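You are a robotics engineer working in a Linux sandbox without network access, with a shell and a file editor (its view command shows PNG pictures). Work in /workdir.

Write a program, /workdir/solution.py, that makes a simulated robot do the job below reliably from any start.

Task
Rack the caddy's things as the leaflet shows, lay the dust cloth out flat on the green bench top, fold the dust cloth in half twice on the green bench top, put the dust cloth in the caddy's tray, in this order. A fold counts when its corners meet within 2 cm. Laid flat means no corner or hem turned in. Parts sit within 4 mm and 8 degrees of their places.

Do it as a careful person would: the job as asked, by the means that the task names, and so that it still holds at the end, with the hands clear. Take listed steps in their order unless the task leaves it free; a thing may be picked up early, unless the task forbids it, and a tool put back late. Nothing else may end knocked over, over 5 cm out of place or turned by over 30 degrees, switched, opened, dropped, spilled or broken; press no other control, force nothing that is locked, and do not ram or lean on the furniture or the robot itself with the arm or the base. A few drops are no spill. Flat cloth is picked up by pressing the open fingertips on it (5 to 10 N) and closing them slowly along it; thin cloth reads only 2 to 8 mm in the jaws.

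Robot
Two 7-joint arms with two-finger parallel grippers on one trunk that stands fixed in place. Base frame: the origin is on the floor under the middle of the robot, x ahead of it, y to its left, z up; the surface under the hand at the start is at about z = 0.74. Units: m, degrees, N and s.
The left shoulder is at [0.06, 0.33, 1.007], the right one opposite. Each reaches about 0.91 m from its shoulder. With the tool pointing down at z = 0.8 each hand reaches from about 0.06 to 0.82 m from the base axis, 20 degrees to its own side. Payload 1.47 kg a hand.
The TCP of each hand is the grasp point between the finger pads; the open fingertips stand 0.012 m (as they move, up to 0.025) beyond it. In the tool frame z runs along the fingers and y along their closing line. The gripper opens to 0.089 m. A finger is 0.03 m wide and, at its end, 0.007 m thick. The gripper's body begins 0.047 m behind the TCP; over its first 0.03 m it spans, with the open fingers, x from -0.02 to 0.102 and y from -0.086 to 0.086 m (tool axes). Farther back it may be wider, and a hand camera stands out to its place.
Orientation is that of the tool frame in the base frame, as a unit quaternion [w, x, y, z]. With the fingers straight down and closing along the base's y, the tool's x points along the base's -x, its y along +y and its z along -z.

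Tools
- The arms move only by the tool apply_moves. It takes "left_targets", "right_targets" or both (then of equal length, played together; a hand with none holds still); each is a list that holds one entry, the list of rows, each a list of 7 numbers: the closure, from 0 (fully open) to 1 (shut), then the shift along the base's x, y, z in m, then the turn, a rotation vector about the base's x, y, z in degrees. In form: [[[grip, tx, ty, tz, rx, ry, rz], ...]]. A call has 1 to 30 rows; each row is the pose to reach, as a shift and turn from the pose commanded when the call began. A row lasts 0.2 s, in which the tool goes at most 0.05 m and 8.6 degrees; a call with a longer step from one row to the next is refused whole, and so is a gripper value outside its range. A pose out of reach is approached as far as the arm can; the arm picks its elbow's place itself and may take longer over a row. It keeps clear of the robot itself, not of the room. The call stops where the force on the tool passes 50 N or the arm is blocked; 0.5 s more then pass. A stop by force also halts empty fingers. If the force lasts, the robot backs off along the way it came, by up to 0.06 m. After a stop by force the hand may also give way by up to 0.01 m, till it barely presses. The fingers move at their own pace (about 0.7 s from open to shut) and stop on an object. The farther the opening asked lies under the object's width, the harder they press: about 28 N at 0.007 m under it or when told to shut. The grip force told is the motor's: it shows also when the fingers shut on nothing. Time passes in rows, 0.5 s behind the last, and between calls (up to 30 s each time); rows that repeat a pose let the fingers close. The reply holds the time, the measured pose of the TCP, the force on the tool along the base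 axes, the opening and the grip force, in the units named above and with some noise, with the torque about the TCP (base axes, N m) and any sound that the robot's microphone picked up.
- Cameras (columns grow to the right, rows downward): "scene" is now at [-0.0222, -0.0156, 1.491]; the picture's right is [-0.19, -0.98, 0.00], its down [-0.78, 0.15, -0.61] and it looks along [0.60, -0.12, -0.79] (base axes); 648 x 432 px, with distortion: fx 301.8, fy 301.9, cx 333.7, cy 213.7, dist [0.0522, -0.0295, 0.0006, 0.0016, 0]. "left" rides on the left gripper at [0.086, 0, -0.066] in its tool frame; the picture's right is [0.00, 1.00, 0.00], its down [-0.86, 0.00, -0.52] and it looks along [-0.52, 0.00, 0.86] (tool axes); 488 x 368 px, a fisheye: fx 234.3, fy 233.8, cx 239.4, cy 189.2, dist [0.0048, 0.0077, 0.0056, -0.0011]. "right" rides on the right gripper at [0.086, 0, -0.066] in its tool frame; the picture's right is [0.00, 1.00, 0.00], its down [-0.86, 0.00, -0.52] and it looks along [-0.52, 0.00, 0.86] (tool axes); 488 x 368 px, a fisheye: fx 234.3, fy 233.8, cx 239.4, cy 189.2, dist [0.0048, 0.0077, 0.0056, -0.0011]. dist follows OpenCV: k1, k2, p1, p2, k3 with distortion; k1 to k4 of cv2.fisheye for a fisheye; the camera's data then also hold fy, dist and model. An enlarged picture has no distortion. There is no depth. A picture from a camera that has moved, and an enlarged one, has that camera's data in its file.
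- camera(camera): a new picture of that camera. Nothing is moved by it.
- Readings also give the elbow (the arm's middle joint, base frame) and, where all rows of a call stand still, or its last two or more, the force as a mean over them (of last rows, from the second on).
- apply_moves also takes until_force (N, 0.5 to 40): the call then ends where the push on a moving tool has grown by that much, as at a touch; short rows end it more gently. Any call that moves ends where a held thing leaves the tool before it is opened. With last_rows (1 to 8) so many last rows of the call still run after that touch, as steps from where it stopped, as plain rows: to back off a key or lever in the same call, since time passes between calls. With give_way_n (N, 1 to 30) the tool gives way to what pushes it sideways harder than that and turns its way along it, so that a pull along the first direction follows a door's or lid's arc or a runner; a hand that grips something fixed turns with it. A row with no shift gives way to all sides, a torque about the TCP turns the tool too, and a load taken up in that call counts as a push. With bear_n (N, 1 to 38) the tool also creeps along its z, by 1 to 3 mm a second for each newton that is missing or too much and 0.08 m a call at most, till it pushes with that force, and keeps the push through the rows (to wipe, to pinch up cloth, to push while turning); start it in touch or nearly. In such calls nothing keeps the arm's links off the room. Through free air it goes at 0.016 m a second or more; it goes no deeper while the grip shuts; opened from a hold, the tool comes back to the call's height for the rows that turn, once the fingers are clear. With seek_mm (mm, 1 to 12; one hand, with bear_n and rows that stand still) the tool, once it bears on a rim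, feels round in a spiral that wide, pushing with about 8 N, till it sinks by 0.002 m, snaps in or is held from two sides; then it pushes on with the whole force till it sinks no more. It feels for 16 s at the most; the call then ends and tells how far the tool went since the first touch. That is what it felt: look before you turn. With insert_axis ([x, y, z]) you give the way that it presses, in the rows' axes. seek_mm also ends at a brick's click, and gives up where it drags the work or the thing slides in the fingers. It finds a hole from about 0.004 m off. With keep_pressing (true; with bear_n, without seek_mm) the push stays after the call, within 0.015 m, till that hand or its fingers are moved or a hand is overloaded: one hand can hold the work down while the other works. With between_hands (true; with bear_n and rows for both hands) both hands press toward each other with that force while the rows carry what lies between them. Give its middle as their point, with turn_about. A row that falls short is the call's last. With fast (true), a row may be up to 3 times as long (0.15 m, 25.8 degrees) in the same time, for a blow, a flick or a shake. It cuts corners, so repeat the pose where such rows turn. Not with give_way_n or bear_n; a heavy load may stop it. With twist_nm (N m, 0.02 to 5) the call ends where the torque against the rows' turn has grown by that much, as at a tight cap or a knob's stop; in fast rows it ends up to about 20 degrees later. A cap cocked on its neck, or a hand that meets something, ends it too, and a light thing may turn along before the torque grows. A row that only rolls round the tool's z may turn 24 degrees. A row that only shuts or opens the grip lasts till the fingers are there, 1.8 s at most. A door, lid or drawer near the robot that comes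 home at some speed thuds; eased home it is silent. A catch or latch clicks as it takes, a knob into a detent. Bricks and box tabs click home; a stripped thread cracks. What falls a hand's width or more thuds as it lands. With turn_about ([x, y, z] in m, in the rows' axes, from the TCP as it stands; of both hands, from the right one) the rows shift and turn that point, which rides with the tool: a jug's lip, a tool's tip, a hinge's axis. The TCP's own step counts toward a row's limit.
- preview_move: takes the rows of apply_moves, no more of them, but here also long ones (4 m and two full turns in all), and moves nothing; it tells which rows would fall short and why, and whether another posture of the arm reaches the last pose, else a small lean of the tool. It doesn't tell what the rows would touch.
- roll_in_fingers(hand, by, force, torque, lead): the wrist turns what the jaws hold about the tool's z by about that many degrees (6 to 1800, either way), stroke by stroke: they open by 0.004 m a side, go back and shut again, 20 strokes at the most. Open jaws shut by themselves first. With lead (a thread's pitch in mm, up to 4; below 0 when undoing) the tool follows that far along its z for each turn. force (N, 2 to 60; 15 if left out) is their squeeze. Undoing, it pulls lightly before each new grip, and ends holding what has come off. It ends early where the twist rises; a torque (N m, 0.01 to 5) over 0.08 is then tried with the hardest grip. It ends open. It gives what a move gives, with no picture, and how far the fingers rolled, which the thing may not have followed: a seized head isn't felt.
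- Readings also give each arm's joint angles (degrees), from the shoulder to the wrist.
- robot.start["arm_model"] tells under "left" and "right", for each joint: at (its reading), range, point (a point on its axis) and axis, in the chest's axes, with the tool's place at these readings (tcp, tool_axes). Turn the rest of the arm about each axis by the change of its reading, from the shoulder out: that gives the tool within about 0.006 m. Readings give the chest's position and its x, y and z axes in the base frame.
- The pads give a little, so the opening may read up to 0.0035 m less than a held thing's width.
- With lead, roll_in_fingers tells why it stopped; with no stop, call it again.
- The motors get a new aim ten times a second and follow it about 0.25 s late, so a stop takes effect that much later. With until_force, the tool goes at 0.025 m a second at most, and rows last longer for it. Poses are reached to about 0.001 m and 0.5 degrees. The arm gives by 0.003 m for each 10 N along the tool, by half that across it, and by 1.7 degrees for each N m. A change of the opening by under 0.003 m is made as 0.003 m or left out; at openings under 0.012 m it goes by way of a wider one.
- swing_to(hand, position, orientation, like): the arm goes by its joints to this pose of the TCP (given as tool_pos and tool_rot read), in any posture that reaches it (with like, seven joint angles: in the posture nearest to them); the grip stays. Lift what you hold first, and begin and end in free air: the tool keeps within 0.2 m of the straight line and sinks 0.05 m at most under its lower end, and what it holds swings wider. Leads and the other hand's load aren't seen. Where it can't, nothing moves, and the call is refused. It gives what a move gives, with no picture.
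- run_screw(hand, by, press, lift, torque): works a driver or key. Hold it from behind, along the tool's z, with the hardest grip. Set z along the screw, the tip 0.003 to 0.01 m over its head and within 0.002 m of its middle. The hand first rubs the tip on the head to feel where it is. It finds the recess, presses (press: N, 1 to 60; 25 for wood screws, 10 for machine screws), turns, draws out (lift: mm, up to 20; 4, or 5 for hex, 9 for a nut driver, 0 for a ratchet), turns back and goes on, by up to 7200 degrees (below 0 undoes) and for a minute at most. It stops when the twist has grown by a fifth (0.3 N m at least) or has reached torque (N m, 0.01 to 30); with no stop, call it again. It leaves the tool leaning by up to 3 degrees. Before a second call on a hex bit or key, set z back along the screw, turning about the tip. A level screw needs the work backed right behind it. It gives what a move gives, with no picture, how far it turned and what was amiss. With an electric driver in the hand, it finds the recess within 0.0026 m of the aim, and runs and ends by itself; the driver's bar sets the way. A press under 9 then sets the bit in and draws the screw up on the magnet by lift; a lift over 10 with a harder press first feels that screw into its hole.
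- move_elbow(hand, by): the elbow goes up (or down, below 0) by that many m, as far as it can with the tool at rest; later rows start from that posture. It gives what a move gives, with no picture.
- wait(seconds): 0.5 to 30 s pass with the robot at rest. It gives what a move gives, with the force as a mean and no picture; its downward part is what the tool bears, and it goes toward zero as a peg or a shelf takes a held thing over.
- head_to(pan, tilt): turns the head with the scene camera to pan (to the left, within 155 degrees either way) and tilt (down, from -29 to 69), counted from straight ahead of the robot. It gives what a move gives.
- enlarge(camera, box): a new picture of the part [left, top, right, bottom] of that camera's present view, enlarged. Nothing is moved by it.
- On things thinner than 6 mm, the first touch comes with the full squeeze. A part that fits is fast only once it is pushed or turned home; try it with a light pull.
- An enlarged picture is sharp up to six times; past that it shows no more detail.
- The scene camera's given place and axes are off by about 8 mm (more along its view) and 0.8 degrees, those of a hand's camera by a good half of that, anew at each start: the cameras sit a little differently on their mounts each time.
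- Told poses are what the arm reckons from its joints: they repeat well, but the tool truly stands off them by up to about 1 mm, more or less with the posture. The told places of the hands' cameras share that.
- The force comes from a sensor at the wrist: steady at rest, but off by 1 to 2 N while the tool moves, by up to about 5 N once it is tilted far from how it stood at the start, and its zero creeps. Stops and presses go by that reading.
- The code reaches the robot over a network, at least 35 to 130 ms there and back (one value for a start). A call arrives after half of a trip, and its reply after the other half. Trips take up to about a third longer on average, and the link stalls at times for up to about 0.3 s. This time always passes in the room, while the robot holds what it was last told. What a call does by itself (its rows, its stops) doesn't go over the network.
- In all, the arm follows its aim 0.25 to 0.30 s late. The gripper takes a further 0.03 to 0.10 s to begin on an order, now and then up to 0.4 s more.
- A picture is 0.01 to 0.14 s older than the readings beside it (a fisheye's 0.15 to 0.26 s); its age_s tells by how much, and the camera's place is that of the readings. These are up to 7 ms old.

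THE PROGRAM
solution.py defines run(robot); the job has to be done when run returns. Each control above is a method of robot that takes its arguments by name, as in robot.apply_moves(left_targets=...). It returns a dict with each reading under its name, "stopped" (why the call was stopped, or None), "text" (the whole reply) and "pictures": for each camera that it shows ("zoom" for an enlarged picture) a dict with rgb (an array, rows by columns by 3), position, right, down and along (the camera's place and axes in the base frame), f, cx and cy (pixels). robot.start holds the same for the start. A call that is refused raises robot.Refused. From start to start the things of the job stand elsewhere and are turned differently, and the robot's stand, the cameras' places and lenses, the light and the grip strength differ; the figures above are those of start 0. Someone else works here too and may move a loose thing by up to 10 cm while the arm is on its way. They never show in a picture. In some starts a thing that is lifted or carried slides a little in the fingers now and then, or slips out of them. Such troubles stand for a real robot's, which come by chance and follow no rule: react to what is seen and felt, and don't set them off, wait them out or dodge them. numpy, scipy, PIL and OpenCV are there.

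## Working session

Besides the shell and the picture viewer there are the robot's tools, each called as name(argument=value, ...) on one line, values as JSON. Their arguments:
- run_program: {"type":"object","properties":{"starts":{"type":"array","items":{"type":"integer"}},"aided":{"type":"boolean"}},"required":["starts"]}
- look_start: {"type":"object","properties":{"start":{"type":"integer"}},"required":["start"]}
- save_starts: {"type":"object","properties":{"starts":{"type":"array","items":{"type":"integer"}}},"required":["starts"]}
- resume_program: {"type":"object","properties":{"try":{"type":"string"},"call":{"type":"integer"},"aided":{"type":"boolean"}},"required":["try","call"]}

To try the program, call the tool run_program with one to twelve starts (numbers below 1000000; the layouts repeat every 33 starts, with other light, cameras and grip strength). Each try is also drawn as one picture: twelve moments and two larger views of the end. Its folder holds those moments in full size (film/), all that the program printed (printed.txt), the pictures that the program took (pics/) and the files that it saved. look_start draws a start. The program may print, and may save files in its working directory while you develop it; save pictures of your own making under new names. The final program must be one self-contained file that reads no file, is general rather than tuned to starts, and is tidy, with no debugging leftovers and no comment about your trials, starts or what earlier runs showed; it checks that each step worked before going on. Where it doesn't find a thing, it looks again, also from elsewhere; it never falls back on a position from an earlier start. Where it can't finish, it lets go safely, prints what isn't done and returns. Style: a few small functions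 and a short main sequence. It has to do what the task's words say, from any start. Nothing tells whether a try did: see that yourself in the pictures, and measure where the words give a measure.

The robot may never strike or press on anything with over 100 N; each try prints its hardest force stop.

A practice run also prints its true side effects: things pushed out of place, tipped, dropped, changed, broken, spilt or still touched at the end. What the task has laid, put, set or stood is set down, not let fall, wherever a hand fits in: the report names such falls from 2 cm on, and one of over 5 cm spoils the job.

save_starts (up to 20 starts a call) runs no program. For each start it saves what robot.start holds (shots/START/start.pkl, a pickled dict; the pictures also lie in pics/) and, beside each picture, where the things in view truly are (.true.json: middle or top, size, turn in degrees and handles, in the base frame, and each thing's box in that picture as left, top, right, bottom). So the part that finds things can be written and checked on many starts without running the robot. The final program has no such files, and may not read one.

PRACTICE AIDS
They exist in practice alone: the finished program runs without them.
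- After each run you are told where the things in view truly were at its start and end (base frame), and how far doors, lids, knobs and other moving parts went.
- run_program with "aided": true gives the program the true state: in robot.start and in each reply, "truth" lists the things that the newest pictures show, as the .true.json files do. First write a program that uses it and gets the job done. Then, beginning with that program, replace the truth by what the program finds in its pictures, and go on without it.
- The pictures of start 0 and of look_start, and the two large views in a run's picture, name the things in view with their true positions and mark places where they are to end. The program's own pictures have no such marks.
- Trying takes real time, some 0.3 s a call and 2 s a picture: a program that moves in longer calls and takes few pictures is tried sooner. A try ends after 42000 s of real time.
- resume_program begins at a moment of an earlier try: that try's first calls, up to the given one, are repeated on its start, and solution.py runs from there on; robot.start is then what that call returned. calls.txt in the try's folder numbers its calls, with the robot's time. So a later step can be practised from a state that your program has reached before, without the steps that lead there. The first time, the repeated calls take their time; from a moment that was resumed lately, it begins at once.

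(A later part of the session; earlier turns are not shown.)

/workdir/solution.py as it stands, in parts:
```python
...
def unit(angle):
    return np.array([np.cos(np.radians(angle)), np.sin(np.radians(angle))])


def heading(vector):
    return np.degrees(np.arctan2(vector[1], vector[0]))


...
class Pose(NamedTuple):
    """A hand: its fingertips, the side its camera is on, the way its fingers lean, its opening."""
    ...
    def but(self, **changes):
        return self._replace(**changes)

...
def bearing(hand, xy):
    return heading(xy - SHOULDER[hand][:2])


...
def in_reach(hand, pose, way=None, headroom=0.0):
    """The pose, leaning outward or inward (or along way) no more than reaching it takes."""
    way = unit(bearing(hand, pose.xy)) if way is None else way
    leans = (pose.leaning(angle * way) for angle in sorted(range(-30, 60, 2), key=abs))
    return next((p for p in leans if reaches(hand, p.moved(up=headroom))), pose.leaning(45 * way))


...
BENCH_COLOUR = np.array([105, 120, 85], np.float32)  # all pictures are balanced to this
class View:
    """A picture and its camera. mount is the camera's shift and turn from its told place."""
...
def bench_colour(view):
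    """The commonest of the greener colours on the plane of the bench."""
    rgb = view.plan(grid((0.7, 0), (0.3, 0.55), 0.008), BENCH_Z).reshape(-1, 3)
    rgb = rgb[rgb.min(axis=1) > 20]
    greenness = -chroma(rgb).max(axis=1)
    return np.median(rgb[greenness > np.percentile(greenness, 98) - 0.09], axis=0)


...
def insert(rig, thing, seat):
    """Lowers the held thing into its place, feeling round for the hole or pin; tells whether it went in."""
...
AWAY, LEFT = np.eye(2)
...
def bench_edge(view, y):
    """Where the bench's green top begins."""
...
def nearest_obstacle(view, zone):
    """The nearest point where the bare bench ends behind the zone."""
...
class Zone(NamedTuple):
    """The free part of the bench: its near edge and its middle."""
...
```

run_program(starts=[671,672,673,674,675,676,677,678,679,680,681,682])

```text
start 671: the program ran to its end; ended at 571 s after 279 calls; force stops 0; side effects: none; picture: runs/058_start671/film.png
truly, at the start (base frame, m): blue tester pot middle [0.412, -0.174, 0.774], turned -38.0 degrees; green tester pot middle [0.502, -0.058, 0.774], turned -38.0 degrees; red tester pot middle [0.617, -0.147, 0.774], turned -38.0 degrees; roller sleeve middle [0.573, -0.205, 0.796], turned -128.0 degrees; roller sleeve middle [0.528, -0.263, 0.796], turned -128.0 degrees; yellow edging tape middle [0.539, -0.128, 0.758], turned -128.0 degrees; purple edging tape middle [0.49, -0.192, 0.758], turned -128.0 degrees; sanding sponge middle [0.457, -0.116, 0.783], turned 142.0 degrees; dust cloth middle [0.619, 0.216, 0.757], its own corners [[0.719, 0.336, 0.745], [0.51, 0.308, 0.745], [0.505, 0.104, 0.755], [0.731, 0.126, 0.745]], 42% lying open; green bench top top [0.671, -0.02, 0.74], turned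 -90.0 degrees; caddy's tray top [0.515, -0.16, 0.746], turned -128.0 degrees; cloth tray middle [0.619, 0.214, 0.748], turned -84.0 degrees; paint caddy middle [0.56, -0.195, 0.775], turned -128.0 degrees
truly, at the end (base frame, m): blue tester pot middle [0.677, -0.2, 0.774], turned 53.0 degrees; green tester pot middle [0.632, -0.256, 0.774], turned 45.0 degrees; red tester pot middle [0.588, -0.313, 0.774], turned 10.0 degrees; roller sleeve middle [0.62, -0.361, 0.816], turned -128.0 degrees; roller sleeve middle [0.731, -0.22, 0.816], turned -124.0 degrees; yellow edging tape middle [0.698, -0.264, 0.778], turned -154.0 degrees; purple edging tape middle [0.698, -0.263, 0.802], turned -132.0 degrees; sanding sponge middle [0.656, -0.314, 0.783], turned -128.0 degrees; dust cloth middle [0.513, -0.147, 0.756], its own corners [[0.495, -0.043, 0.747], [0.495, -0.045, 0.75], [0.488, -0.051, 0.755], [0.504, -0.047, 0.749]], 23% lying open; green bench top top [0.671, -0.02, 0.74], turned -90.0 degrees; caddy's tray top [0.517, -0.164, 0.746], turned -128.0 degrees

start 672: the program ran to its end; ended at 489 s after 252 calls; force stops 0; side effects: none; picture: runs/058_start672/film.png
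truly, at the start (base frame, m): blue tester pot middle [0.621, -0.763, 0.774], turned 63.0 degrees; green tester pot middle [0.491, -0.697, 0.774], turned 63.0 degrees; red tester pot middle [0.556, -0.567, 0.774], turned 63.0 degrees; roller sleeve middle [0.621, -0.599, 0.796], turned -27.0 degrees; roller sleeve middle [0.687, -0.632, 0.796], turned -27.0 degrees; yellow edging tape middle [0.553, -0.647, 0.758], turned -27.0 degrees; purple edging tape middle [0.625, -0.683, 0.758], turned -27.0 degrees; sanding sponge middle [0.556, -0.73, 0.783], turned -117.0 degrees; dust cloth middle [0.605, 0.166, 0.757], its own corners [[0.709, 0.282, 0.745], [0.499, 0.261, 0.745], [0.487, 0.057, 0.755], [0.714, 0.072, 0.745]], 42% lying open; green bench top top [0.721, -0.12, 0.74], turned -90.0 degrees; caddy's tray top [0.589, -0.665, 0.746], turned -27.0 degrees; cloth tray middle [0.605, 0.163, 0.748], turned -85.0 degrees; paint caddy middle [0.614, -0.614, 0.775], turned -27.0 degrees; leaflet middle [0.867, -0.013, 0.873], turned -91.0 degrees
truly, at the end (base frame, m): blue tester pot middle [0.586, -0.501, 0.774], turned -26.0 degrees; green tester pot middle [0.651, -0.532, 0.774], turned -18.0 degrees; red tester pot middle [0.715, -0.565, 0.774], turned 38.0 degrees; roller sleeve middle [0.594, -0.443, 0.816], turned -27.0 degrees; roller sleeve middle [0.756, -0.522, 0.816], turned -27.0 degrees; yellow edging tape middle [0.643, -0.466, 0.778], turned 23.0 degrees; purple edging tape middle [0.643, -0.466, 0.802], turned -7.0 degrees; sanding sponge middle [0.702, -0.494, 0.783], turned -26.0 degrees; dust cloth middle [0.59, -0.647, 0.757], its own corners [[0.546, -0.556, 0.748], [0.546, -0.56, 0.75], [0.541, -0.564, 0.753], [0.558, -0.555, 0.75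]], 22% lying open; green bench top top [0.721, -0.12, 0.74], turned -90.0 degrees; caddy's tray top [0.586, -0.665, 0.746], turned -26.0 degrees

start 673: the program ran to its end; ended at 508 s after 262 calls; force stops 0; side effects: none; picture: runs/058_start673/film.png
truly, at the start (base frame, m): blue tester pot middle [0.576, -0.315, 0.774], turned -71.0 degrees; green tester pot middle [0.714, -0.267, 0.774], turned -71.0 degrees; red tester pot middle [0.762, -0.405, 0.774], turned -71.0 degrees; roller sleeve middle [0.693, -0.429, 0.796], turned -161.0 degrees; roller sleeve middle [0.624, -0.453, 0.796], turned -161.0 degrees; yellow edging tape middle [0.707, -0.347, 0.758], turned -161.0 degrees; purple edging tape middle [0.631, -0.373, 0.758], turned -161.0 degrees; sanding sponge middle [0.645, -0.291, 0.783], turned 109.0 degrees; dust cloth middle [0.717, 0.252, 0.757], its own corners [[0.839, 0.35, 0.745], [0.629, 0.364, 0.745], [0.583, 0.165, 0.755], [0.81, 0.142, 0.745]], 43% lying open; green bench top top [0.821, -0.02, 0.74], turned -90.0 degrees; caddy's tray top [0.669, -0.36, 0.746], turned -161.0 degrees; paint caddy middle [0.688, -0.414, 0.775], turned -161.0 degrees; cloth tray middle [0.717, 0.25, 0.748], turned -95.0 degrees
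truly, at the end (base frame, m): blue tester pot middle [0.783, -0.485, 0.774], turned 10.0 degrees; green tester pot middle [0.714, -0.508, 0.774], turned -1.0 degrees; red tester pot middle [0.645, -0.528, 0.774], turned -28.0 degrees; roller sleeve middle [0.817, -0.532, 0.816], turned -168.0 degrees; roller sleeve middle [0.646, -0.587, 0.816], turned -163.0 degrees; yellow edging tape middle [0.766, -0.55, 0.778], turned 172.0 degrees; purple edging tape middle [0.765, -0.55, 0.802], turned -172.0 degrees; sanding sponge middle [0.703, -0.571, 0.783], turned 18.0 degrees; dust cloth middle [0.679, -0.368, 0.754], its own corners [[0.711, -0.26, 0.747], [0.706, -0.264, 0.749], [0.728, -0.264, 0.747], [0.731, -0.276, 0.751]], 24% lying open; green bench top top [0.821, -0.02, 0.74], turned -90.0 degrees; caddy's tray top [0.669, -0.366, 0.746], turned -162.0 degrees

start 674: the program ran to its end; ended at 501 s after 261 calls; force stops 0; side effects: none; picture: runs/058_start674/film.png
truly, at the start (base frame, m): blue tester pot middle [0.634, -0.597, 0.774], turned 94.0 degrees; green tester pot middle [0.488, -0.607, 0.774], turned 94.0 degrees; red tester pot middle [0.478, -0.462, 0.774], turned 94.0 degrees; roller sleeve middle [0.551, -0.457, 0.796], turned 4.0 degrees; roller sleeve middle [0.624, -0.452, 0.796], turned 4.0 degrees; yellow edging tape middle [0.516, -0.532, 0.758], turned 4.0 degrees; purple edging tape middle [0.596, -0.527, 0.758], turned 4.0 degrees; sanding sponge middle [0.561, -0.602, 0.783], turned -86.0 degrees; dust cloth middle [0.44, 0.289, 0.757], its own corners [[0.544, 0.405, 0.745], [0.335, 0.383, 0.745], [0.323, 0.18, 0.755], [0.55, 0.196, 0.745]], 43% lying open; green bench top top [0.571, 0.03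, 0.74], turned -90.0 degrees; caddy's tray top [0.556, -0.53, 0.746], turned 4.0 degrees; cloth tray middle [0.441, 0.286, 0.748], turned -85.0 degrees; paint caddy middle [0.552, -0.473, 0.775], turned 4.0 degrees; leaflet middle [0.72, 0.08, 0.873], turned -94.0 degrees
truly, at the end (base frame, m): blue tester pot middle [0.474, -0.389, 0.774], turned 3.0 degrees; green tester pot middle [0.545, -0.385, 0.774], turned 14.0 degrees; red tester pot middle [0.618, -0.379, 0.774], turned 68.0 degrees; roller sleeve middle [0.452, -0.333, 0.816], turned 3.0 degrees; roller sleeve middle [0.632, -0.321, 0.816], turned 3.0 degrees; yellow edging tape middle [0.506, -0.33, 0.778], turned 54.0 degrees; purple edging tape middle [0.506, -0.33, 0.802], turned 24.0 degrees; sanding sponge middle [0.572, -0.324, 0.783], turned 4.0 degrees; dust cloth middle [0.559, -0.524, 0.753], its own corners [[0.481, -0.456, 0.749], [0.482, -0.461, 0.75], [0.483, -0.444, 0.747], [0.484, -0.442, 0.751]], 26% lying open; green bench top top [0.571, 0.03, 0.74], turned -90.0 degrees; caddy's tray top [0.556, -0.53, 0.746], turned 4.0 degrees

start 675: the program ran to its end; ended at 515 s after 250 calls; force stops 0; side effects: none; picture: runs/058_start675/film.png
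truly, at the start (base frame, m): blue tester pot middle [0.752, -0.393, 0.774], turned -179.0 degrees; green tester pot middle [0.754, -0.539, 0.774], turned -179.0 degrees; red tester pot middle [0.608, -0.541, 0.774], turned -179.0 degrees; roller sleeve middle [0.607, -0.468, 0.796], turned 91.0 degrees; roller sleeve middle [0.606, -0.395, 0.796], turned 91.0 degrees; yellow edging tape middle [0.681, -0.507, 0.758], turned 91.0 degrees; purple edging tape middle [0.68, -0.427, 0.758], turned 91.0 degrees; sanding sponge middle [0.753, -0.466, 0.783], turned 1.0 degrees; dust cloth middle [0.623, 0.201, 0.757], its own corners [[0.721, 0.323, 0.745], [0.512, 0.29, 0.745], [0.511, 0.086, 0.755], [0.737, 0.114, 0.745]], 43% lying open; green bench top top [0.771, -0.12, 0.74], turned -90.0 degrees; caddy's tray top [0.68, -0.467, 0.746], turned 91.0 degrees; cloth tray middle [0.623, 0.199, 0.748], turned -82.0 degrees
truly, at the end (base frame, m): blue tester pot middle [0.527, -0.542, 0.774], turned -90.0 degrees; green tester pot middle [0.524, -0.47, 0.774], turned -98.0 degrees; red tester pot middle [0.522, -0.399, 0.774], turned -129.0 degrees; roller sleeve middle [0.466, -0.383, 0.816], turned 89.0 degrees; roller sleeve middle [0.473, -0.561, 0.816], turned 90.0 degrees; yellow edging tape middle [0.47, -0.507, 0.778], turned 68.0 degrees; purple edging tape middle [0.471, -0.507, 0.802], turned 87.0 degrees; sanding sponge middle [0.467, -0.442, 0.783], turned -88.0 degrees; dust cloth middle [0.687, -0.462, 0.754], its own corners [[0.752, -0.377, 0.747], [0.746, -0.379, 0.749], [0.754, -0.376, 0.749], [0.757, -0.383, 0.752]], 24% lying open; green bench top top [0.771, -0.12, 0.74], turned -90.0 degrees; caddy's tray top [0.673, -0.466, 0.746], turned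 92.0 degrees

start 676: the program ran to its end; ended at 512 s after 266 calls; force stops 0; side effects: none; picture: runs/058_start676/film.png
truly, at the start (base frame, m): blue tester pot middle [0.532, -0.4, 0.774], turned -81.0 degrees; green tester pot middle [0.676, -0.377, 0.774], turned -81.0 degrees; red tester pot middle [0.699, -0.521, 0.774], turned -81.0 degrees; roller sleeve middle [0.627, -0.533, 0.796], turned -171.0 degrees; roller sleeve middle [0.555, -0.544, 0.796], turned -171.0 degrees; yellow edging tape middle [0.655, -0.454, 0.758], turned -171.0 degrees; purple edging tape middle [0.576, -0.467, 0.758], turned -171.0 degrees; sanding sponge middle [0.604, -0.388, 0.783], turned 99.0 degrees; dust cloth middle [0.597, 0.217, 0.757], its own corners [[0.738, 0.283, 0.745], [0.537, 0.346, 0.745], [0.446, 0.163, 0.755], [0.661, 0.088, 0.745]], 43% lying open; green bench top top [0.721, -0.12, 0.74], turned -90.0 degrees; caddy's tray top [0.615, -0.46, 0.746], turned -171.0 degrees; paint caddy middle [0.624, -0.517, 0.775], turned -171.0 degrees; cloth tray middle [0.596, 0.215, 0.748], turned -109.0 degrees
truly, at the end (base frame, m): blue tester pot middle [0.707, -0.596, 0.774], turned 4.0 degrees; green tester pot middle [0.636, -0.606, 0.774], turned -6.0 degrees; red tester pot middle [0.564, -0.617, 0.774], turned -34.0 degrees; roller sleeve middle [0.734, -0.648, 0.816], turned -174.0 degrees; roller sleeve middle [0.556, -0.676, 0.816], turned -173.0 degrees; yellow edging tape middle [0.68, -0.658, 0.778], turned 161.0 degrees; purple edging tape middle [0.68, -0.657, 0.802], turned -178.0 degrees; sanding sponge middle [0.614, -0.666, 0.783], turned 9.0 degrees; dust cloth middle [0.626, -0.46, 0.755], its own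 corners [[0.682, -0.368, 0.749], [0.681, -0.372, 0.75], [0.671, -0.369, 0.752], [0.688, -0.378, 0.749]], 24% lying open; green bench top top [0.721, -0.12, 0.74], turned -90.0 degrees; caddy's tray top [0.614, -0.462, 0.746], turned -171.0 degrees

start 677: the program ran to its end; ended at 524 s after 274 calls; force stops 0; side effects: none; picture: runs/058_start677/film.png
truly, at the start (base frame, m): blue tester pot middle [0.702, -0.507, 0.774], turned 85.0 degrees; green tester pot middle [0.557, -0.494, 0.774], turned 85.0 degrees; red tester pot middle [0.57, -0.348, 0.774], turned 85.0 degrees; roller sleeve middle [0.643, -0.355, 0.796], turned -5.0 degrees; roller sleeve middle [0.715, -0.361, 0.796], turned -5.0 degrees; yellow edging tape middle [0.596, -0.424, 0.758], turned -5.0 degrees; purple edging tape middle [0.676, -0.431, 0.758], turned -5.0 degrees; sanding sponge middle [0.63, -0.5, 0.783], turned -95.0 degrees; dust cloth middle [0.727, 0.344, 0.757], its own corners [[0.842, 0.449, 0.745], [0.631, 0.448, 0.745], [0.6, 0.247, 0.755], [0.827, 0.24, 0.745]], 43% lying open; green bench top top [0.821, -0.02, 0.74], turned -90.0 degrees; caddy's tray top [0.636, -0.428, 0.746], turned -5.0 degrees
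truly, at the end (base frame, m): blue tester pot middle [0.58, -0.274, 0.774], turned -6.0 degrees; green tester pot middle [0.653, -0.281, 0.774], turned 4.0 degrees; red tester pot middle [0.725, -0.287, 0.774], turned 60.0 degrees; roller sleeve middle [0.567, -0.216, 0.816], turned -6.0 degrees; roller sleeve middle [0.746, -0.233, 0.816], turned -6.0 degrees; yellow edging tape middle [0.622, -0.221, 0.778], turned 40.0 degrees; purple edging tape middle [0.622, -0.221, 0.802], turned 10.0 degrees; sanding sponge middle [0.686, -0.226, 0.783], turned 175.0 degrees; dust cloth middle [0.641, -0.416, 0.754], its own corners [[0.559, -0.344, 0.747], [0.563, -0.349, 0.749], [0.562, -0.351, 0.753], [0.574, -0.338, 0.751]], 24% lying open; green bench top top [0.821, -0.02, 0.74], turned -90.0 degrees; caddy's tray top [0.638, -0.426, 0.746], turned -5.0 degrees

start 678: the program ran to its end; ended at 521 s after 258 calls; force stops 0; side effects: none; picture: runs/058_start678/film.png
truly, at the start (base frame, m): blue tester pot middle [0.545, -0.002, 0.774], turned -88.0 degrees; green tester pot middle [0.69, 0.004, 0.774], turned -88.0 degrees; red tester pot middle [0.697, -0.142, 0.774], turned -88.0 degrees; roller sleeve middle [0.624, -0.145, 0.796], turned -178.0 degrees; roller sleeve middle [0.551, -0.148, 0.796], turned -178.0 degrees; yellow edging tape middle [0.661, -0.07, 0.758], turned -178.0 degrees; purple edging tape middle [0.581, -0.074, 0.758], turned -178.0 degrees; sanding sponge middle [0.618, 0.001, 0.783], turned 92.0 degrees; dust cloth middle [0.691, 0.281, 0.757], its own corners [[0.827, 0.359, 0.745], [0.621, 0.404, 0.745], [0.546, 0.215, 0.755], [0.766, 0.158, 0.745]], 42% lying open; green bench top top [0.821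, 0.03, 0.74], turned -90.0 degrees; caddy's tray top [0.621, -0.072, 0.746], turned -178.0 degrees; paint caddy middle [0.623, -0.129, 0.775], turned -178.0 degrees
truly, at the end (base frame, m): blue tester pot middle [0.693, -0.217, 0.774], turned -4.0 degrees; green tester pot middle [0.621, -0.22, 0.774], turned -1.0 degrees; red tester pot middle [0.551, -0.224, 0.774], turned -47.0 degrees; roller sleeve middle [0.713, -0.271, 0.816], turned 175.0 degrees; roller sleeve middle [0.535, -0.279, 0.816], turned -175.0 degrees; yellow edging tape middle [0.659, -0.275, 0.778], turned 154.0 degrees; purple edging tape middle [0.659, -0.275, 0.802], turned 178.0 degrees; sanding sponge middle [0.596, -0.278, 0.783], turned 3.0 degrees; dust cloth middle [0.617, -0.068, 0.754], its own corners [[0.537, 0.002, 0.747], [0.538, -0.001, 0.749], [0.532, -0.003, 0.75], [0.543, 0.008, 0.751]], 25% lying open; green bench top top [0.821, 0.03, 0.74], turned -90.0 degrees; caddy's tray top [0.615, -0.072, 0.746], turned -177.0 degrees

start 679: the program ran to its end; ended at 265 s after 142 calls; force stops 1, the hardest at 50 N; side effects: none; picture: runs/058_start679/film.png
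truly, at the start (base frame, m): blue tester pot middle [0.523, -0.328, 0.774], turned -118.0 degrees; green tester pot middle [0.652, -0.396, 0.774], turned -118.0 degrees; red tester pot middle [0.584, -0.525, 0.774], turned -118.0 degrees; roller sleeve middle [0.52, -0.491, 0.796], turned 152.0 degrees; roller sleeve middle [0.455, -0.457, 0.796], turned 152.0 degrees; yellow edging tape middle [0.589, -0.445, 0.758], turned 152.0 degrees; purple edging tape middle [0.518, -0.408, 0.758], turned 152.0 degrees; sanding sponge middle [0.588, -0.362, 0.783], turned 62.0 degrees; dust cloth middle [0.611, 0.321, 0.757], its own corners [[0.735, 0.415, 0.745], [0.525, 0.434, 0.745], [0.475, 0.236, 0.755], [0.701, 0.208, 0.745]], 43% lying open; green bench top top [0.771, -0.02, 0.74], turned -90.0 degrees; caddy's tray top [0.554, -0.426, 0.746], turned 152.0 degrees; paint caddy middle [0.527, -0.477, 0.775], turned 152.0 degrees
truly, at the end (base frame, m): blue tester pot middle [0.549, -0.589, 0.774], turned -25.0 degrees; green tester pot middle [0.486, -0.555, 0.774], turned -36.0 degrees; red tester pot middle [0.422, -0.523, 0.774], turned -71.0 degrees; roller sleeve middle [0.539, -0.648, 0.816], turned 154.0 degrees; roller sleeve middle [0.379, -0.564, 0.816], turned 155.0 degrees; yellow edging tape middle [0.49, -0.623, 0.778], turned 124.0 degrees; purple edging tape middle [0.491, -0.623, 0.802], turned 144.0 degrees; sanding sponge middle [0.431, -0.591, 0.783], turned -28.0 degrees; dust cloth middle [0.611, 0.321, 0.757], its own corners [[0.735, 0.415, 0.745], [0.525, 0.434, 0.745], [0.475, 0.236, 0.755], [0.701, 0.208, 0.745]], 43% lying open; green bench top top [0.771, -0.02, 0.74], turned -90.0 degrees; caddy's tray top [0.554, -0.426, 0.746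], turned 152.0 degrees
Stopped, because stopped in row 5 (right hand): the force on the tool passed its limit at 50 N (the readings are from after the stop); the commanded pose is now the measured one. Not done: lay the cloth flat, fold it twice, put it in the tray, slide the caddy back.

start 680: the program ran to its end; ended at 551 s after 281 calls; force stops 0; side effects: none; picture: runs/058_start680/film.png
truly, at the start (base frame, m): blue tester pot middle [0.787, -0.318, 0.774], turned 178.0 degrees; green tester pot middle [0.781, -0.463, 0.774], turned 178.0 degrees; red tester pot middle [0.636, -0.458, 0.774], turned 178.0 degrees; roller sleeve middle [0.638, -0.385, 0.796], turned 88.0 degrees; roller sleeve middle [0.641, -0.312, 0.796], turned 88.0 degrees; yellow edging tape middle [0.71, -0.428, 0.758], turned 88.0 degrees; purple edging tape middle [0.713, -0.348, 0.758], turned 88.0 degrees; sanding sponge middle [0.784, -0.39, 0.783], turned -2.0 degrees; dust cloth middle [0.533, 0.374, 0.757], its own corners [[0.66, 0.465, 0.745], [0.451, 0.49, 0.745], [0.394, 0.294, 0.755], [0.619, 0.26, 0.745]], 43% lying open; green bench top top [0.671, 0.03, 0.74], turned -90.0 degrees; caddy's tray top [0.711, -0.388, 0.746], turned 88.0 degrees; paint caddy middle [0.654, -0.386, 0.775], turned 88.0 degrees; cloth tray middle [0.533, 0.372, 0.748], turned -98.0 degrees
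truly, at the end (base frame, m): blue tester pot middle [0.555, -0.459, 0.774], turned -88.0 degrees; green tester pot middle [0.556, -0.388, 0.774], turned -95.0 degrees; red tester pot middle [0.557, -0.316, 0.774], turned -92.0 degrees; roller sleeve middle [0.501, -0.297, 0.816], turned 94.0 degrees; roller sleeve middle [0.5, -0.476, 0.816], turned 90.0 degrees; yellow edging tape middle [0.499, -0.422, 0.778], turned 67.0 degrees; purple edging tape middle [0.5, -0.423, 0.802], turned 82.0 degrees; sanding sponge middle [0.499, -0.357, 0.783], turned 89.0 degrees; dust cloth middle [0.711, -0.388, 0.754], its own corners [[0.781, -0.307, 0.747], [0.775, -0.308, 0.749], [0.772, -0.304, 0.749], [0.784, -0.309, 0.75]], 25% lying open; green bench top top [0.671, 0.03, 0.74], turned -90.0 degrees; caddy's tray top [0.704, -0.389, 0.746], turned 89.0 degrees

start 681: the program ran to its end; ended at 509 s after 249 calls; force stops 0; side effects: none; picture: runs/058_start681/film.png
truly, at the start (base frame, m): blue tester pot middle [0.635, -0.641, 0.774], turned 32.0 degrees; green tester pot middle [0.556, -0.518, 0.774], turned 32.0 degrees; red tester pot middle [0.68, -0.44, 0.774], turned 32.0 degrees; roller sleeve middle [0.719, -0.501, 0.796], turned -58.0 degrees; roller sleeve middle [0.758, -0.563, 0.796], turned -58.0 degrees; yellow edging tape middle [0.636, -0.506, 0.758], turned -58.0 degrees; purple edging tape middle [0.679, -0.574, 0.758], turned -58.0 degrees; sanding sponge middle [0.595, -0.579, 0.783], turned -148.0 degrees; dust cloth middle [0.609, 0.321, 0.757], its own corners [[0.723, 0.427, 0.745], [0.513, 0.425, 0.745], [0.482, 0.224, 0.755], [0.71, 0.219, 0.745]], 42% lying open; green bench top top [0.771, -0.02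, 0.74], turned -90.0 degrees; caddy's tray top [0.657, -0.54, 0.746], turned -58.0 degrees; cloth tray middle [0.609, 0.319, 0.748], turned -91.0 degrees; leaflet middle [0.919, -0.005, 0.873], turned -89.0 degrees
truly, at the end (base frame, m): blue tester pot middle [0.73, -0.401, 0.774], turned -56.0 degrees; green tester pot middle [0.769, -0.462, 0.774], turned -50.0 degrees; red tester pot middle [0.808, -0.522, 0.774], turned 10.0 degrees; roller sleeve middle [0.768, -0.355, 0.816], turned -52.0 degrees; roller sleeve middle [0.866, -0.507, 0.816], turned -54.0 degrees; yellow edging tape middle [0.797, -0.4, 0.778], turned 0.0 degrees; purple edging tape middle [0.797, -0.4, 0.802], turned -44.0 degrees; sanding sponge middle [0.832, -0.456, 0.783], turned -57.0 degrees; dust cloth middle [0.655, -0.535, 0.754], its own corners [[0.669, -0.427, 0.747], [0.665, -0.433, 0.749], [0.666, -0.431, 0.75], [0.679, -0.432, 0.751]], 25% lying open; green bench top top [0.771, -0.02, 0.74], turned -90.0 degrees; caddy's tray top [0.647, -0.542, 0.746], turned -57.0 degrees

start 682: the program ran to its end; ended at 531 s after 267 calls; force stops 0; side effects: none; picture: runs/058_start682/film.png
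truly, at the start (base frame, m): blue tester pot middle [0.573, -0.645, 0.774], turned 54.0 degrees; green tester pot middle [0.455, -0.56, 0.774], turned 54.0 degrees; red tester pot middle [0.54, -0.441, 0.774], turned 54.0 degrees; roller sleeve middle [0.599, -0.484, 0.796], turned -36.0 degrees; roller sleeve middle [0.659, -0.527, 0.796], turned -36.0 degrees; yellow edging tape middle [0.524, -0.52, 0.758], turned -36.0 degrees; purple edging tape middle [0.589, -0.567, 0.758], turned -36.0 degrees; sanding sponge middle [0.514, -0.603, 0.783], turned -126.0 degrees; dust cloth middle [0.645, 0.241, 0.757], its own corners [[0.751, 0.356, 0.745], [0.541, 0.338, 0.745], [0.526, 0.135, 0.755], [0.753, 0.147, 0.745]], 43% lying open; green bench top top [0.771, -0.02, 0.74], turned -90.0 degrees; caddy's tray top [0.557, -0.543, 0.746], turned -36.0 degrees
truly, at the end (base frame, m): blue tester pot middle [0.584, -0.382, 0.774], turned -36.0 degrees; green tester pot middle [0.642, -0.424, 0.774], turned -26.0 degrees; red tester pot middle [0.702, -0.466, 0.774], turned 28.0 degrees; roller sleeve middle [0.603, -0.325, 0.816], turned -36.0 degrees; roller sleeve middle [0.749, -0.431, 0.816], turned -45.0 degrees; yellow edging tape middle [0.647, -0.357, 0.778], turned 13.0 degrees; purple edging tape middle [0.647, -0.357, 0.802], turned -17.0 degrees; sanding sponge middle [0.701, -0.394, 0.783], turned -35.0 degrees; dust cloth middle [0.564, -0.533, 0.757], its own corners [[0.54, -0.433, 0.747], [0.536, -0.438, 0.749], [0.534, -0.438, 0.751], [0.545, -0.432, 0.749]], 23% lying open; green bench top top [0.771, -0.02, 0.74], turned -90.0 degrees; caddy's tray top [0.557, -0.543, 0.746], turned -36.0 degrees
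```

```bash
cd /workdir; tail -8 runs/058_start679/calls.txt | cut -c1-420; ls runs/058_start679/pics | tail -5; ls runs/058_start679
```

```text
135 253.3 s apply_moves
136 255.7 s apply_moves
137 256.6 s apply_moves
138 257.6 s apply_moves
139 258.6 s apply_moves
140 260.1 s apply_moves
141 261.1 s swing_to
142 265.0 s swing_to
159_scene.png
161_zoom.json
161_zoom.png
163_zoom.json
163_zoom.png
calls.txt
film
film.png
pics
printed.txt
solution.py
```

View /workdir/runs/058_start679/film.png

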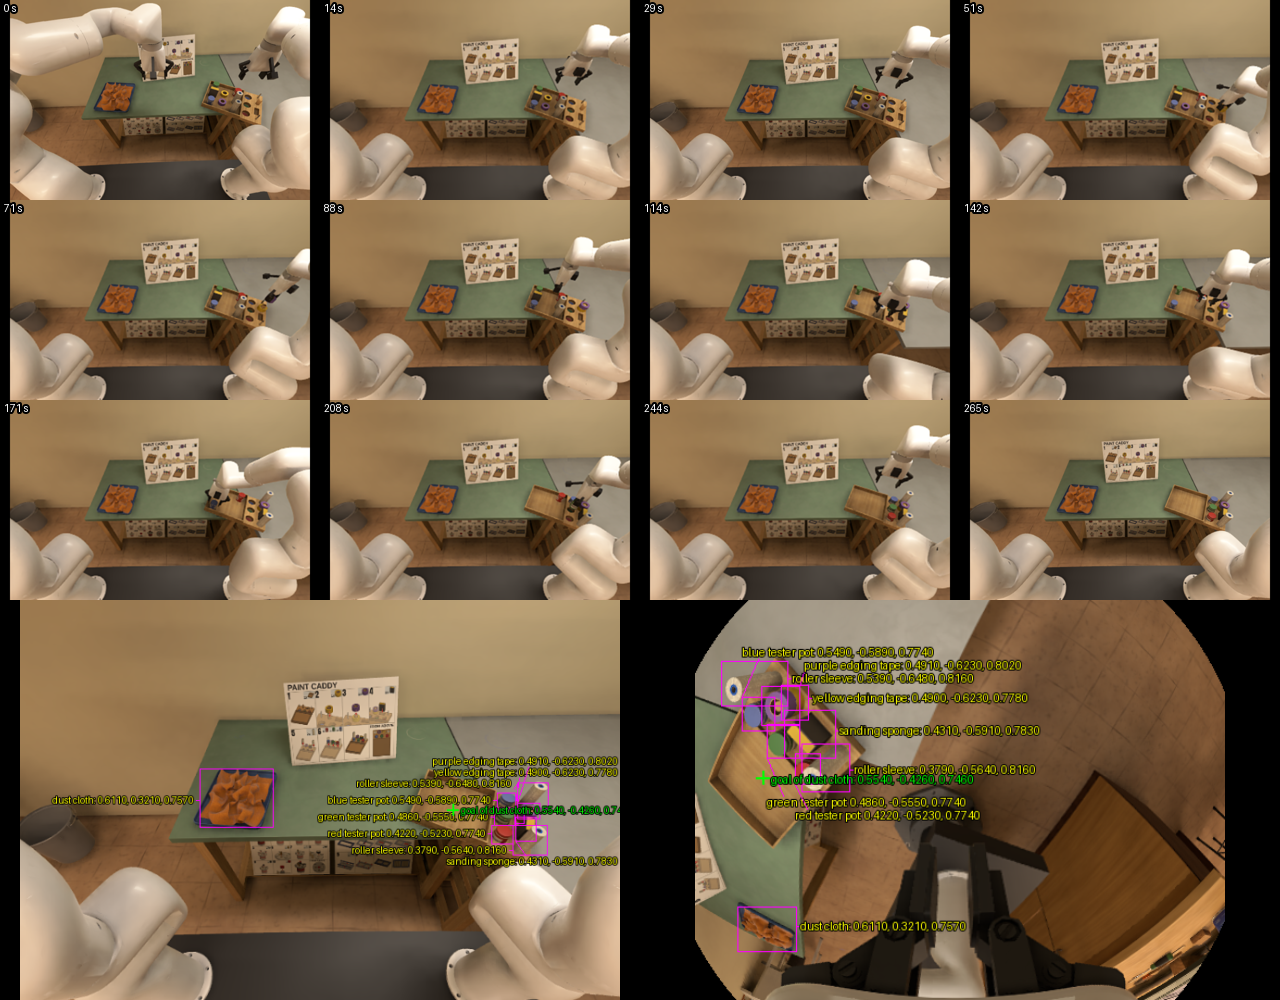

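```bash
cd /workdir; tail -16 runs/058_start679/calls.txt; ls runs/058_start679/film; cat runs/058_start679/pics/163_zoom.json | head -c 700; echo; python3 - <<'EOF'
import cv2
a=cv2.imread('runs/058_start679/pics/161_zoom.png');b=cv2.imread('runs/058_start679/pics/163_zoom.png')
print(a.shape)
import numpy as np
cv2.imwrite('/tmp/a.png',np.hstack([a,b]))
EOF
```

```text
127 241.2 s apply_moves
128 244.3 s apply_moves
129 244.4 s camera
130 245.0 s camera
131 248.2 s apply_moves
132 248.3 s enlarge
133 249.4 s apply_moves
134 249.5 s enlarge
135 253.3 s apply_moves
136 255.7 s apply_moves
137 256.6 s apply_moves
138 257.6 s apply_moves
139 258.6 s apply_moves
140 260.1 s apply_moves
141 261.1 s swing_to
142 265.0 s swing_to
00_0s.png
01_14s.png
02_29s.png
03_51s.png
04_71s.png
05_88s.png
06_114s.png
07_142s.png
08_171s.png
09_208s.png
10_244s.png
11_265s.png
{"position": [0.6425, -0.0463, 1.153], "right": [0.0021, -1.0, -0.0049], "down": [-0.9458, -0.0036, 0.3248], "along": [-0.3248, 0.004, -0.9458], "f": 211.3, "cx": 242.5, "cy": 290.7, "age_s": 0.163}
(488, 488, 3)
```

View /tmp/a.png

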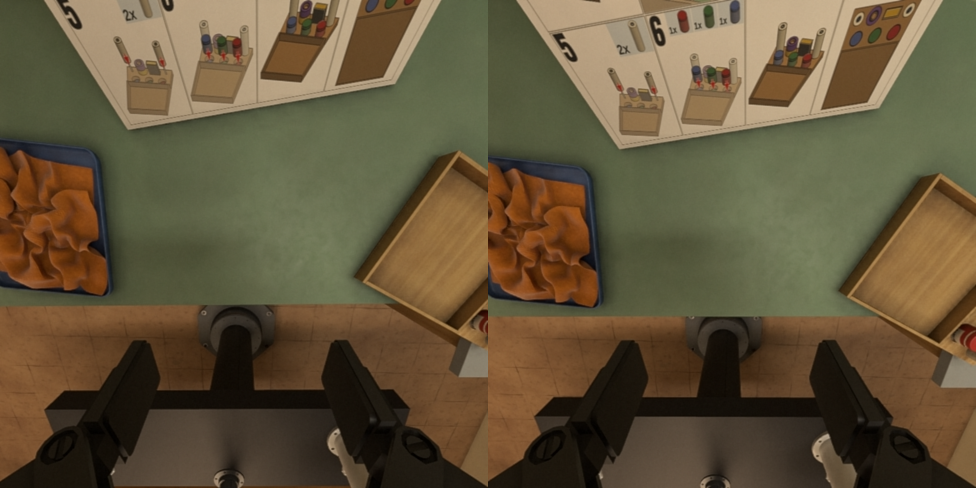

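```bash
cd /workdir; cat dev/py; cat > dev/l2.py <<'EOF'
import sys, json, numpy as np, cv2
sys.path.insert(0,'/workdir')
import solution as S
from PIL import Image
def load(d,n):
    j=json.load(open(f'{d}/pics/{n}.json')); j['rgb']=np.array(Image.open(f'{d}/pics/{n}.png').convert('RGB'))
    return j
d='/workdir/runs/058_start679'
import glob,os
first=sorted(glob.glob(d+'/pics/*right.png'))
print([os.path.basename(f) for f in first[:3]])
v=S.View(load(d,os.path.basename(first[1])[:-4]),np.zeros(6)); g=S.BENCH_COLOUR/S.bench_colour(v)
v1=S.View(load(d,'161_zoom'),np.zeros(6)); v1.rgb*=g
y=-0.05
for y in (-0.05,-0.045):
    e=S.bench_edge(v1,y); zone=S.Zone(e,y)
    v2=S.View(load(d,'163_zoom'),np.zeros(6)); v2.rgb*=g
    foot=S.nearest_obstacle(v2,zone)
    print(zone,foot,foot[0]-e)
    start = S.in_reach("right", S.Pose(*foot - 0.035 * S.AWAY, S.BENCH_Z + 0.008, 90, 30, 0, 0), S.AWAY, 0.06)
    end = S.in_reach("right", start.but(x=zone.edge + S.CLOTH + 0.01), S.AWAY)
    print(start,end,sep='\n')
EOF
dev/py dev/l2.py 2>&1 || python3 dev/l2.py; grep -l "leaflet" runs/0[45]*/log.txt 2>/dev/null | head -3; ls runs/058_start679/pics | head -5
```

```text
#!/bin/bash
cd /workdir/dev; PYTHONPATH=$PYTHONPATH:/workdir/dev exec python3 "$@"
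python3.13: can't open file '/workdir/dev/dev/l2.py': [Errno 2] No such file or directory
['000_right.png', '008_right.png', '011_right.png']
Zone(edge=np.float64(0.44900000000000023), y=-0.05) [0.761 0.133] 0.312
Pose(x=np.float64(0.7260000000000002), y=np.float64(0.13300000000000034), z=0.748, yaw=90, lean_x=np.float64(30.0), lean_y=np.float64(0.0), width=0)
Pose(x=np.float64(0.7990000000000003), y=np.float64(0.13300000000000034), z=0.748, yaw=90, lean_x=np.float64(75.0), lean_y=np.float64(0.0), width=0)
Zone(edge=np.float64(0.44900000000000023), y=-0.045) [0.761 0.132] 0.312
Pose(x=np.float64(0.7260000000000002), y=np.float64(0.13200000000000034), z=0.748, yaw=90, lean_x=np.float64(30.0), lean_y=np.float64(0.0), width=0)
Pose(x=np.float64(0.7990000000000003), y=np.float64(0.13200000000000034), z=0.748, yaw=90, lean_x=np.float64(75.0), lean_y=np.float64(0.0), width=0)
runs/050_start1048/log.txt
000_left.json
000_left.png
000_right.json
000_right.png
000_scene.json
```

```bash
cd /workdir; ls shots | wc -l; python3 - <<'EOF'
import json,glob,numpy as np
rows={}
for d in glob.glob('shots/*'):
    s=int(d.split('/')[1])
    for f in glob.glob(d+'/**/*.true.json',recursive=True):
        t=json.load(open(f))
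        t=t if isinstance(t,list) else t.get('things',t)
        for x in t:
            if 'leaflet' in x.get('name',''): rows.setdefault(s%33,{}).setdefault('l',{})[s]=x
            if 'bench top' in x.get('name',''): rows.setdefault(s%33,{})['b']=x
for k in sorted(rows):
    r=rows[k]
    if 'l' in r and 'b' in r:
        x=list(r['l'].values())[0]; b=r['b']
        print(k,len(r['l']),[ (kk,v) for kk,v in x.items() if kk not in('name','box')], round(b['top'][0]-0.321,3))
EOF
```

```text
33
0 1 [('centre', [0.898, -0.043, 0.873]), ('size', [0.42, 0.193, 0.265]), ('yaw', -92.0), ('tilt', 0), ('foot_top_z', [0.74, 1.005])] 0.4
6 1 [('centre', [0.83, -0.012, 0.873]), ('size', [0.42, 0.193, 0.265]), ('yaw', -91.0), ('tilt', 0), ('foot_top_z', [0.74, 1.005])] 0.35
10 1 [('centre', [0.862, -0.042, 0.873]), ('size', [0.42, 0.193, 0.265]), ('yaw', -93.0), ('tilt', 0), ('foot_top_z', [0.74, 1.005])] 0.4
14 1 [('centre', [0.72, 0.08, 0.873]), ('size', [0.42, 0.193, 0.265]), ('yaw', -94.0), ('tilt', 0), ('foot_top_z', [0.74, 1.005])] 0.25
20 1 [('centre', [0.797, 0.143, 0.873]), ('size', [0.42, 0.193, 0.265]), ('yaw', -91.0), ('tilt', 0), ('foot_top_z', [0.74, 1.005])] 0.35
32 1 [('centre', [0.827, -0.033, 0.873]), ('size', [0.42, 0.193, 0.265]), ('yaw', -96.0), ('tilt', 0), ('foot_top_z', [0.74, 1.005])] 0.35
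```

```bash
cd /workdir; cat > dev/l2.py <<'EOF'
import sys, json, numpy as np, cv2, glob, pickle
sys.path.insert(0,'/workdir')
import solution as S
from solution import *
for hand,ys in (('right',(-0.2,-0.1,0,0.05,0.1,0.15,0.19)),('left',(-0.05,0,0.05,0.1,0.19))):
    for x in (0.7,0.75,0.8,0.85):
        out=[]
        for y in ys:
            way=unit(bearing(hand,np.array([x,y])))
            a=in_reach(hand,Pose(x,y,0.748,90,30,0,0),AWAY); b=in_reach(hand,Pose(x,y,0.748,heading(way),*30*way,0),way)
            out.append('%3.0f/%3.0f'%(np.hypot(a.lean_x,a.lean_y),np.hypot(b.lean_x,b.lean_y)))
        print(hand,x,dict(zip(ys,out)))
res={}
for d in sorted(glob.glob('/workdir/shots/*'),key=lambda d:int(d.split('/')[-1])%33):
    st=pickle.load(open(d+'/start.pkl','rb'))
    v=View(st['pictures']['scene'],np.zeros(6)); v.rgb*=BENCH_COLOUR/bench_colour(v)
    e=bench_edge(v,0)
    print(int(d.split('/')[-1])%33,round(e,2),end=' | ')
EOF
dev/py l2.py
```

```text
right 0.7 {-0.2: ' 30/ 30', -0.1: ' 30/ 30', 0: ' 30/ 30', 0.05: ' 30/ 30', 0.1: ' 30/ 30', 0.15: ' 30/ 30', 0.19: ' 40/ 30'}
right 0.75 {-0.2: ' 30/ 30', -0.1: ' 30/ 30', 0: ' 30/ 30', 0.05: ' 30/ 30', 0.1: ' 30/ 30', 0.15: ' 46/ 34', 0.19: ' 75/ 44'}
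right 0.8 {-0.2: ' 30/ 30', -0.1: ' 30/ 30', 0: ' 30/ 30', 0.05: ' 36/ 30', 0.1: ' 50/ 40', 0.15: ' 75/ 75', 0.19: ' 75/ 75'}
right 0.85 {-0.2: ' 30/ 30', -0.1: ' 30/ 30', 0: ' 44/ 40', 0.05: ' 75/ 52', 0.1: ' 75/ 75', 0.15: ' 75/ 75', 0.19: ' 75/ 75'}
left 0.7 {-0.05: ' 30/ 30', 0: ' 30/ 30', 0.05: ' 30/ 30', 0.1: ' 30/ 30', 0.19: ' 30/ 30'}
left 0.75 {-0.05: ' 30/ 30', 0: ' 30/ 30', 0.05: ' 30/ 30', 0.1: ' 30/ 30', 0.19: ' 30/ 30'}
left 0.8 {-0.05: ' 36/ 30', 0: ' 30/ 30', 0.05: ' 30/ 30', 0.1: ' 30/ 30', 0.19: ' 30/ 30'}
left 0.85 {-0.05: ' 75/ 52', 0: ' 44/ 40', 0.05: ' 36/ 32', 0.1: ' 30/ 30', 0.19: ' 30/ 30'}
0 0.39 | 1 0.4 | 2 0.39 | 3 0.37 | 4 0.39 | 5 0.33 | 6 0.36 | 7 0.34 | 8 0.43 | 9 0.4 | 10 0.39 | 11 0.33 | 12 0.38 | 13 0.49 | 14 0.24 | 15 0.45 | 16 0.39 | 17 0.49 | 18 0.49 | 19 0.45 | 20 0.34 | 21 0.45 | 22 0.43 | 23 0.44 | 24 0.44 | 25 0.49 | 26 0.39 | 27 0.33 | 28 0.39 | 29 0.48 | 30 0.34 | 31 0.45 | 32 0.34 | 
```

```bash
cd /workdir; grep -h "nearest_obstacle\|foot" runs/05[0-3]*/log.txt runs/04[0-9]*/log.txt 2>/dev/null | head -30; cat dev/m_050.py | head -80; ls dev/*.py dev/*.sh | tr '\n' ' '
```

```text
foot [ 0.376 -0.026]
foot [ 0.41  -0.063]
foot [0.434 0.061]
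foot [ 0.389  -0.2201]
foot [0.367 0.111]
foot [ 0.445 -0.295]
foot [0.39  0.107]
foot [0.44  0.019]
foot [ 0.364  -0.0246]
foot [ 0.448 -0.198]
foot [ 0.447 -0.24 ]
foot [ 0.412 -0.213]
foot [ 0.449 -0.375]
foot [ 0.428 -0.19 ]
foot [ 0.364 -0.235]
foot [ 0.369 -0.219]
foot [ 0.38 -0.19]
foot [ 0.371 -0.095]
foot [ 0.429 -0.14 ]
foot [0.365  0.0914]
foot [ 0.375 -0.156]
foot [0.43  0.065]
foot [ 0.374 -0.2  ]
foot [ 0.414 -0.218]
foot [ 0.448 -0.375]
foot [ 0.428 -0.19 ]
foot [ 0.364 -0.235]
foot [ 0.37  -0.221]
foot [ 0.382 -0.188]
foot [ 0.371 -0.097]

VARIANT='f'
def look(rig,tag):
    rig.call('enlarge',camera='scene',box=[100,100,548,400]); _corners(rig,'K '+tag)
_gh=grip_hem
def grip_hem(rig,hand,hold):
    _gh(rig,hand,hold)
    if hand=='right': look(rig,'grip2')
_cc=check_cloth_held
def check_cloth_held(rig,hands):
    who=sys._getframe(1).f_code.co_name
    if who=='fold_again': rig.view('left'); _corners(rig,'K s1')
    if who=='lay_packet': rig.view('right'); _tray(rig,'K laid')
    _cc(rig,hands)
dev/br.py dev/brief.py dev/build.sh dev/bundle.py dev/cam.py dev/cl0.py dev/cl1.py dev/cl2.py dev/cl3.py dev/cl4.py dev/cu.py dev/cz.py dev/debug.py dev/dr.py dev/e_sight_054.py dev/ed.py dev/f_cloth_019.py dev/f_cloth_020.py dev/f_cloth_021.py dev/f_cloth_023.py dev/f_cloth_024.py dev/f_cloth_025.py dev/f_cloth_038.py dev/f_cloth_045.py dev/f_cloth_054.py dev/fake.py dev/final_v1.py dev/final_v3.py dev/final_v4.py dev/final_v5.py dev/fz.py dev/judge.py dev/k.py dev/k2.py dev/kc.sh dev/kcheck.py dev/kin.py dev/l.py dev/l2.py dev/last.sh dev/lib0.py dev/load.py dev/logs.sh dev/lost.py dev/lz.py dev/m_029.py dev/m_034.py dev/m_035.py dev/m_036.py dev/m_037.py dev/m_044.py dev/m_045.py dev/m_048.py dev/m_049.py dev/m_050.py dev/m_051.py dev/m_052.py dev/m_056.py dev/m_057.py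 dev/m_14.py dev/m_all.py dev/m_cloth.py dev/m_drop.py dev/m_kin.py dev/m_r1.py dev/m_r2.py dev/m_rack.py dev/m_sl.py dev/m_sv.py dev/m_sw.py dev/m_turn.py dev/maps.py dev/mo.py dev/multi.py dev/mz.py dev/mz2.py dev/nat.py dev/pc.py dev/pf.py dev/pk.py dev/plans.py dev/pv.py dev/res.py dev/rg.py dev/rl.py dev/rp.py dev/sa.py dev/sb.py dev/sc.py dev/sd.py dev/se.py dev/sheet.py dev/show.py dev/st.py dev/st2.py dev/st3.py dev/st4.py dev/st5.py dev/st6.py dev/st7.py dev/st8.py dev/st9.py dev/t1.py dev/t2.py dev/t3.py dev/tc.py dev/tu.py dev/v.py dev/x.sh dev/zi.py dev/zz.py 
```

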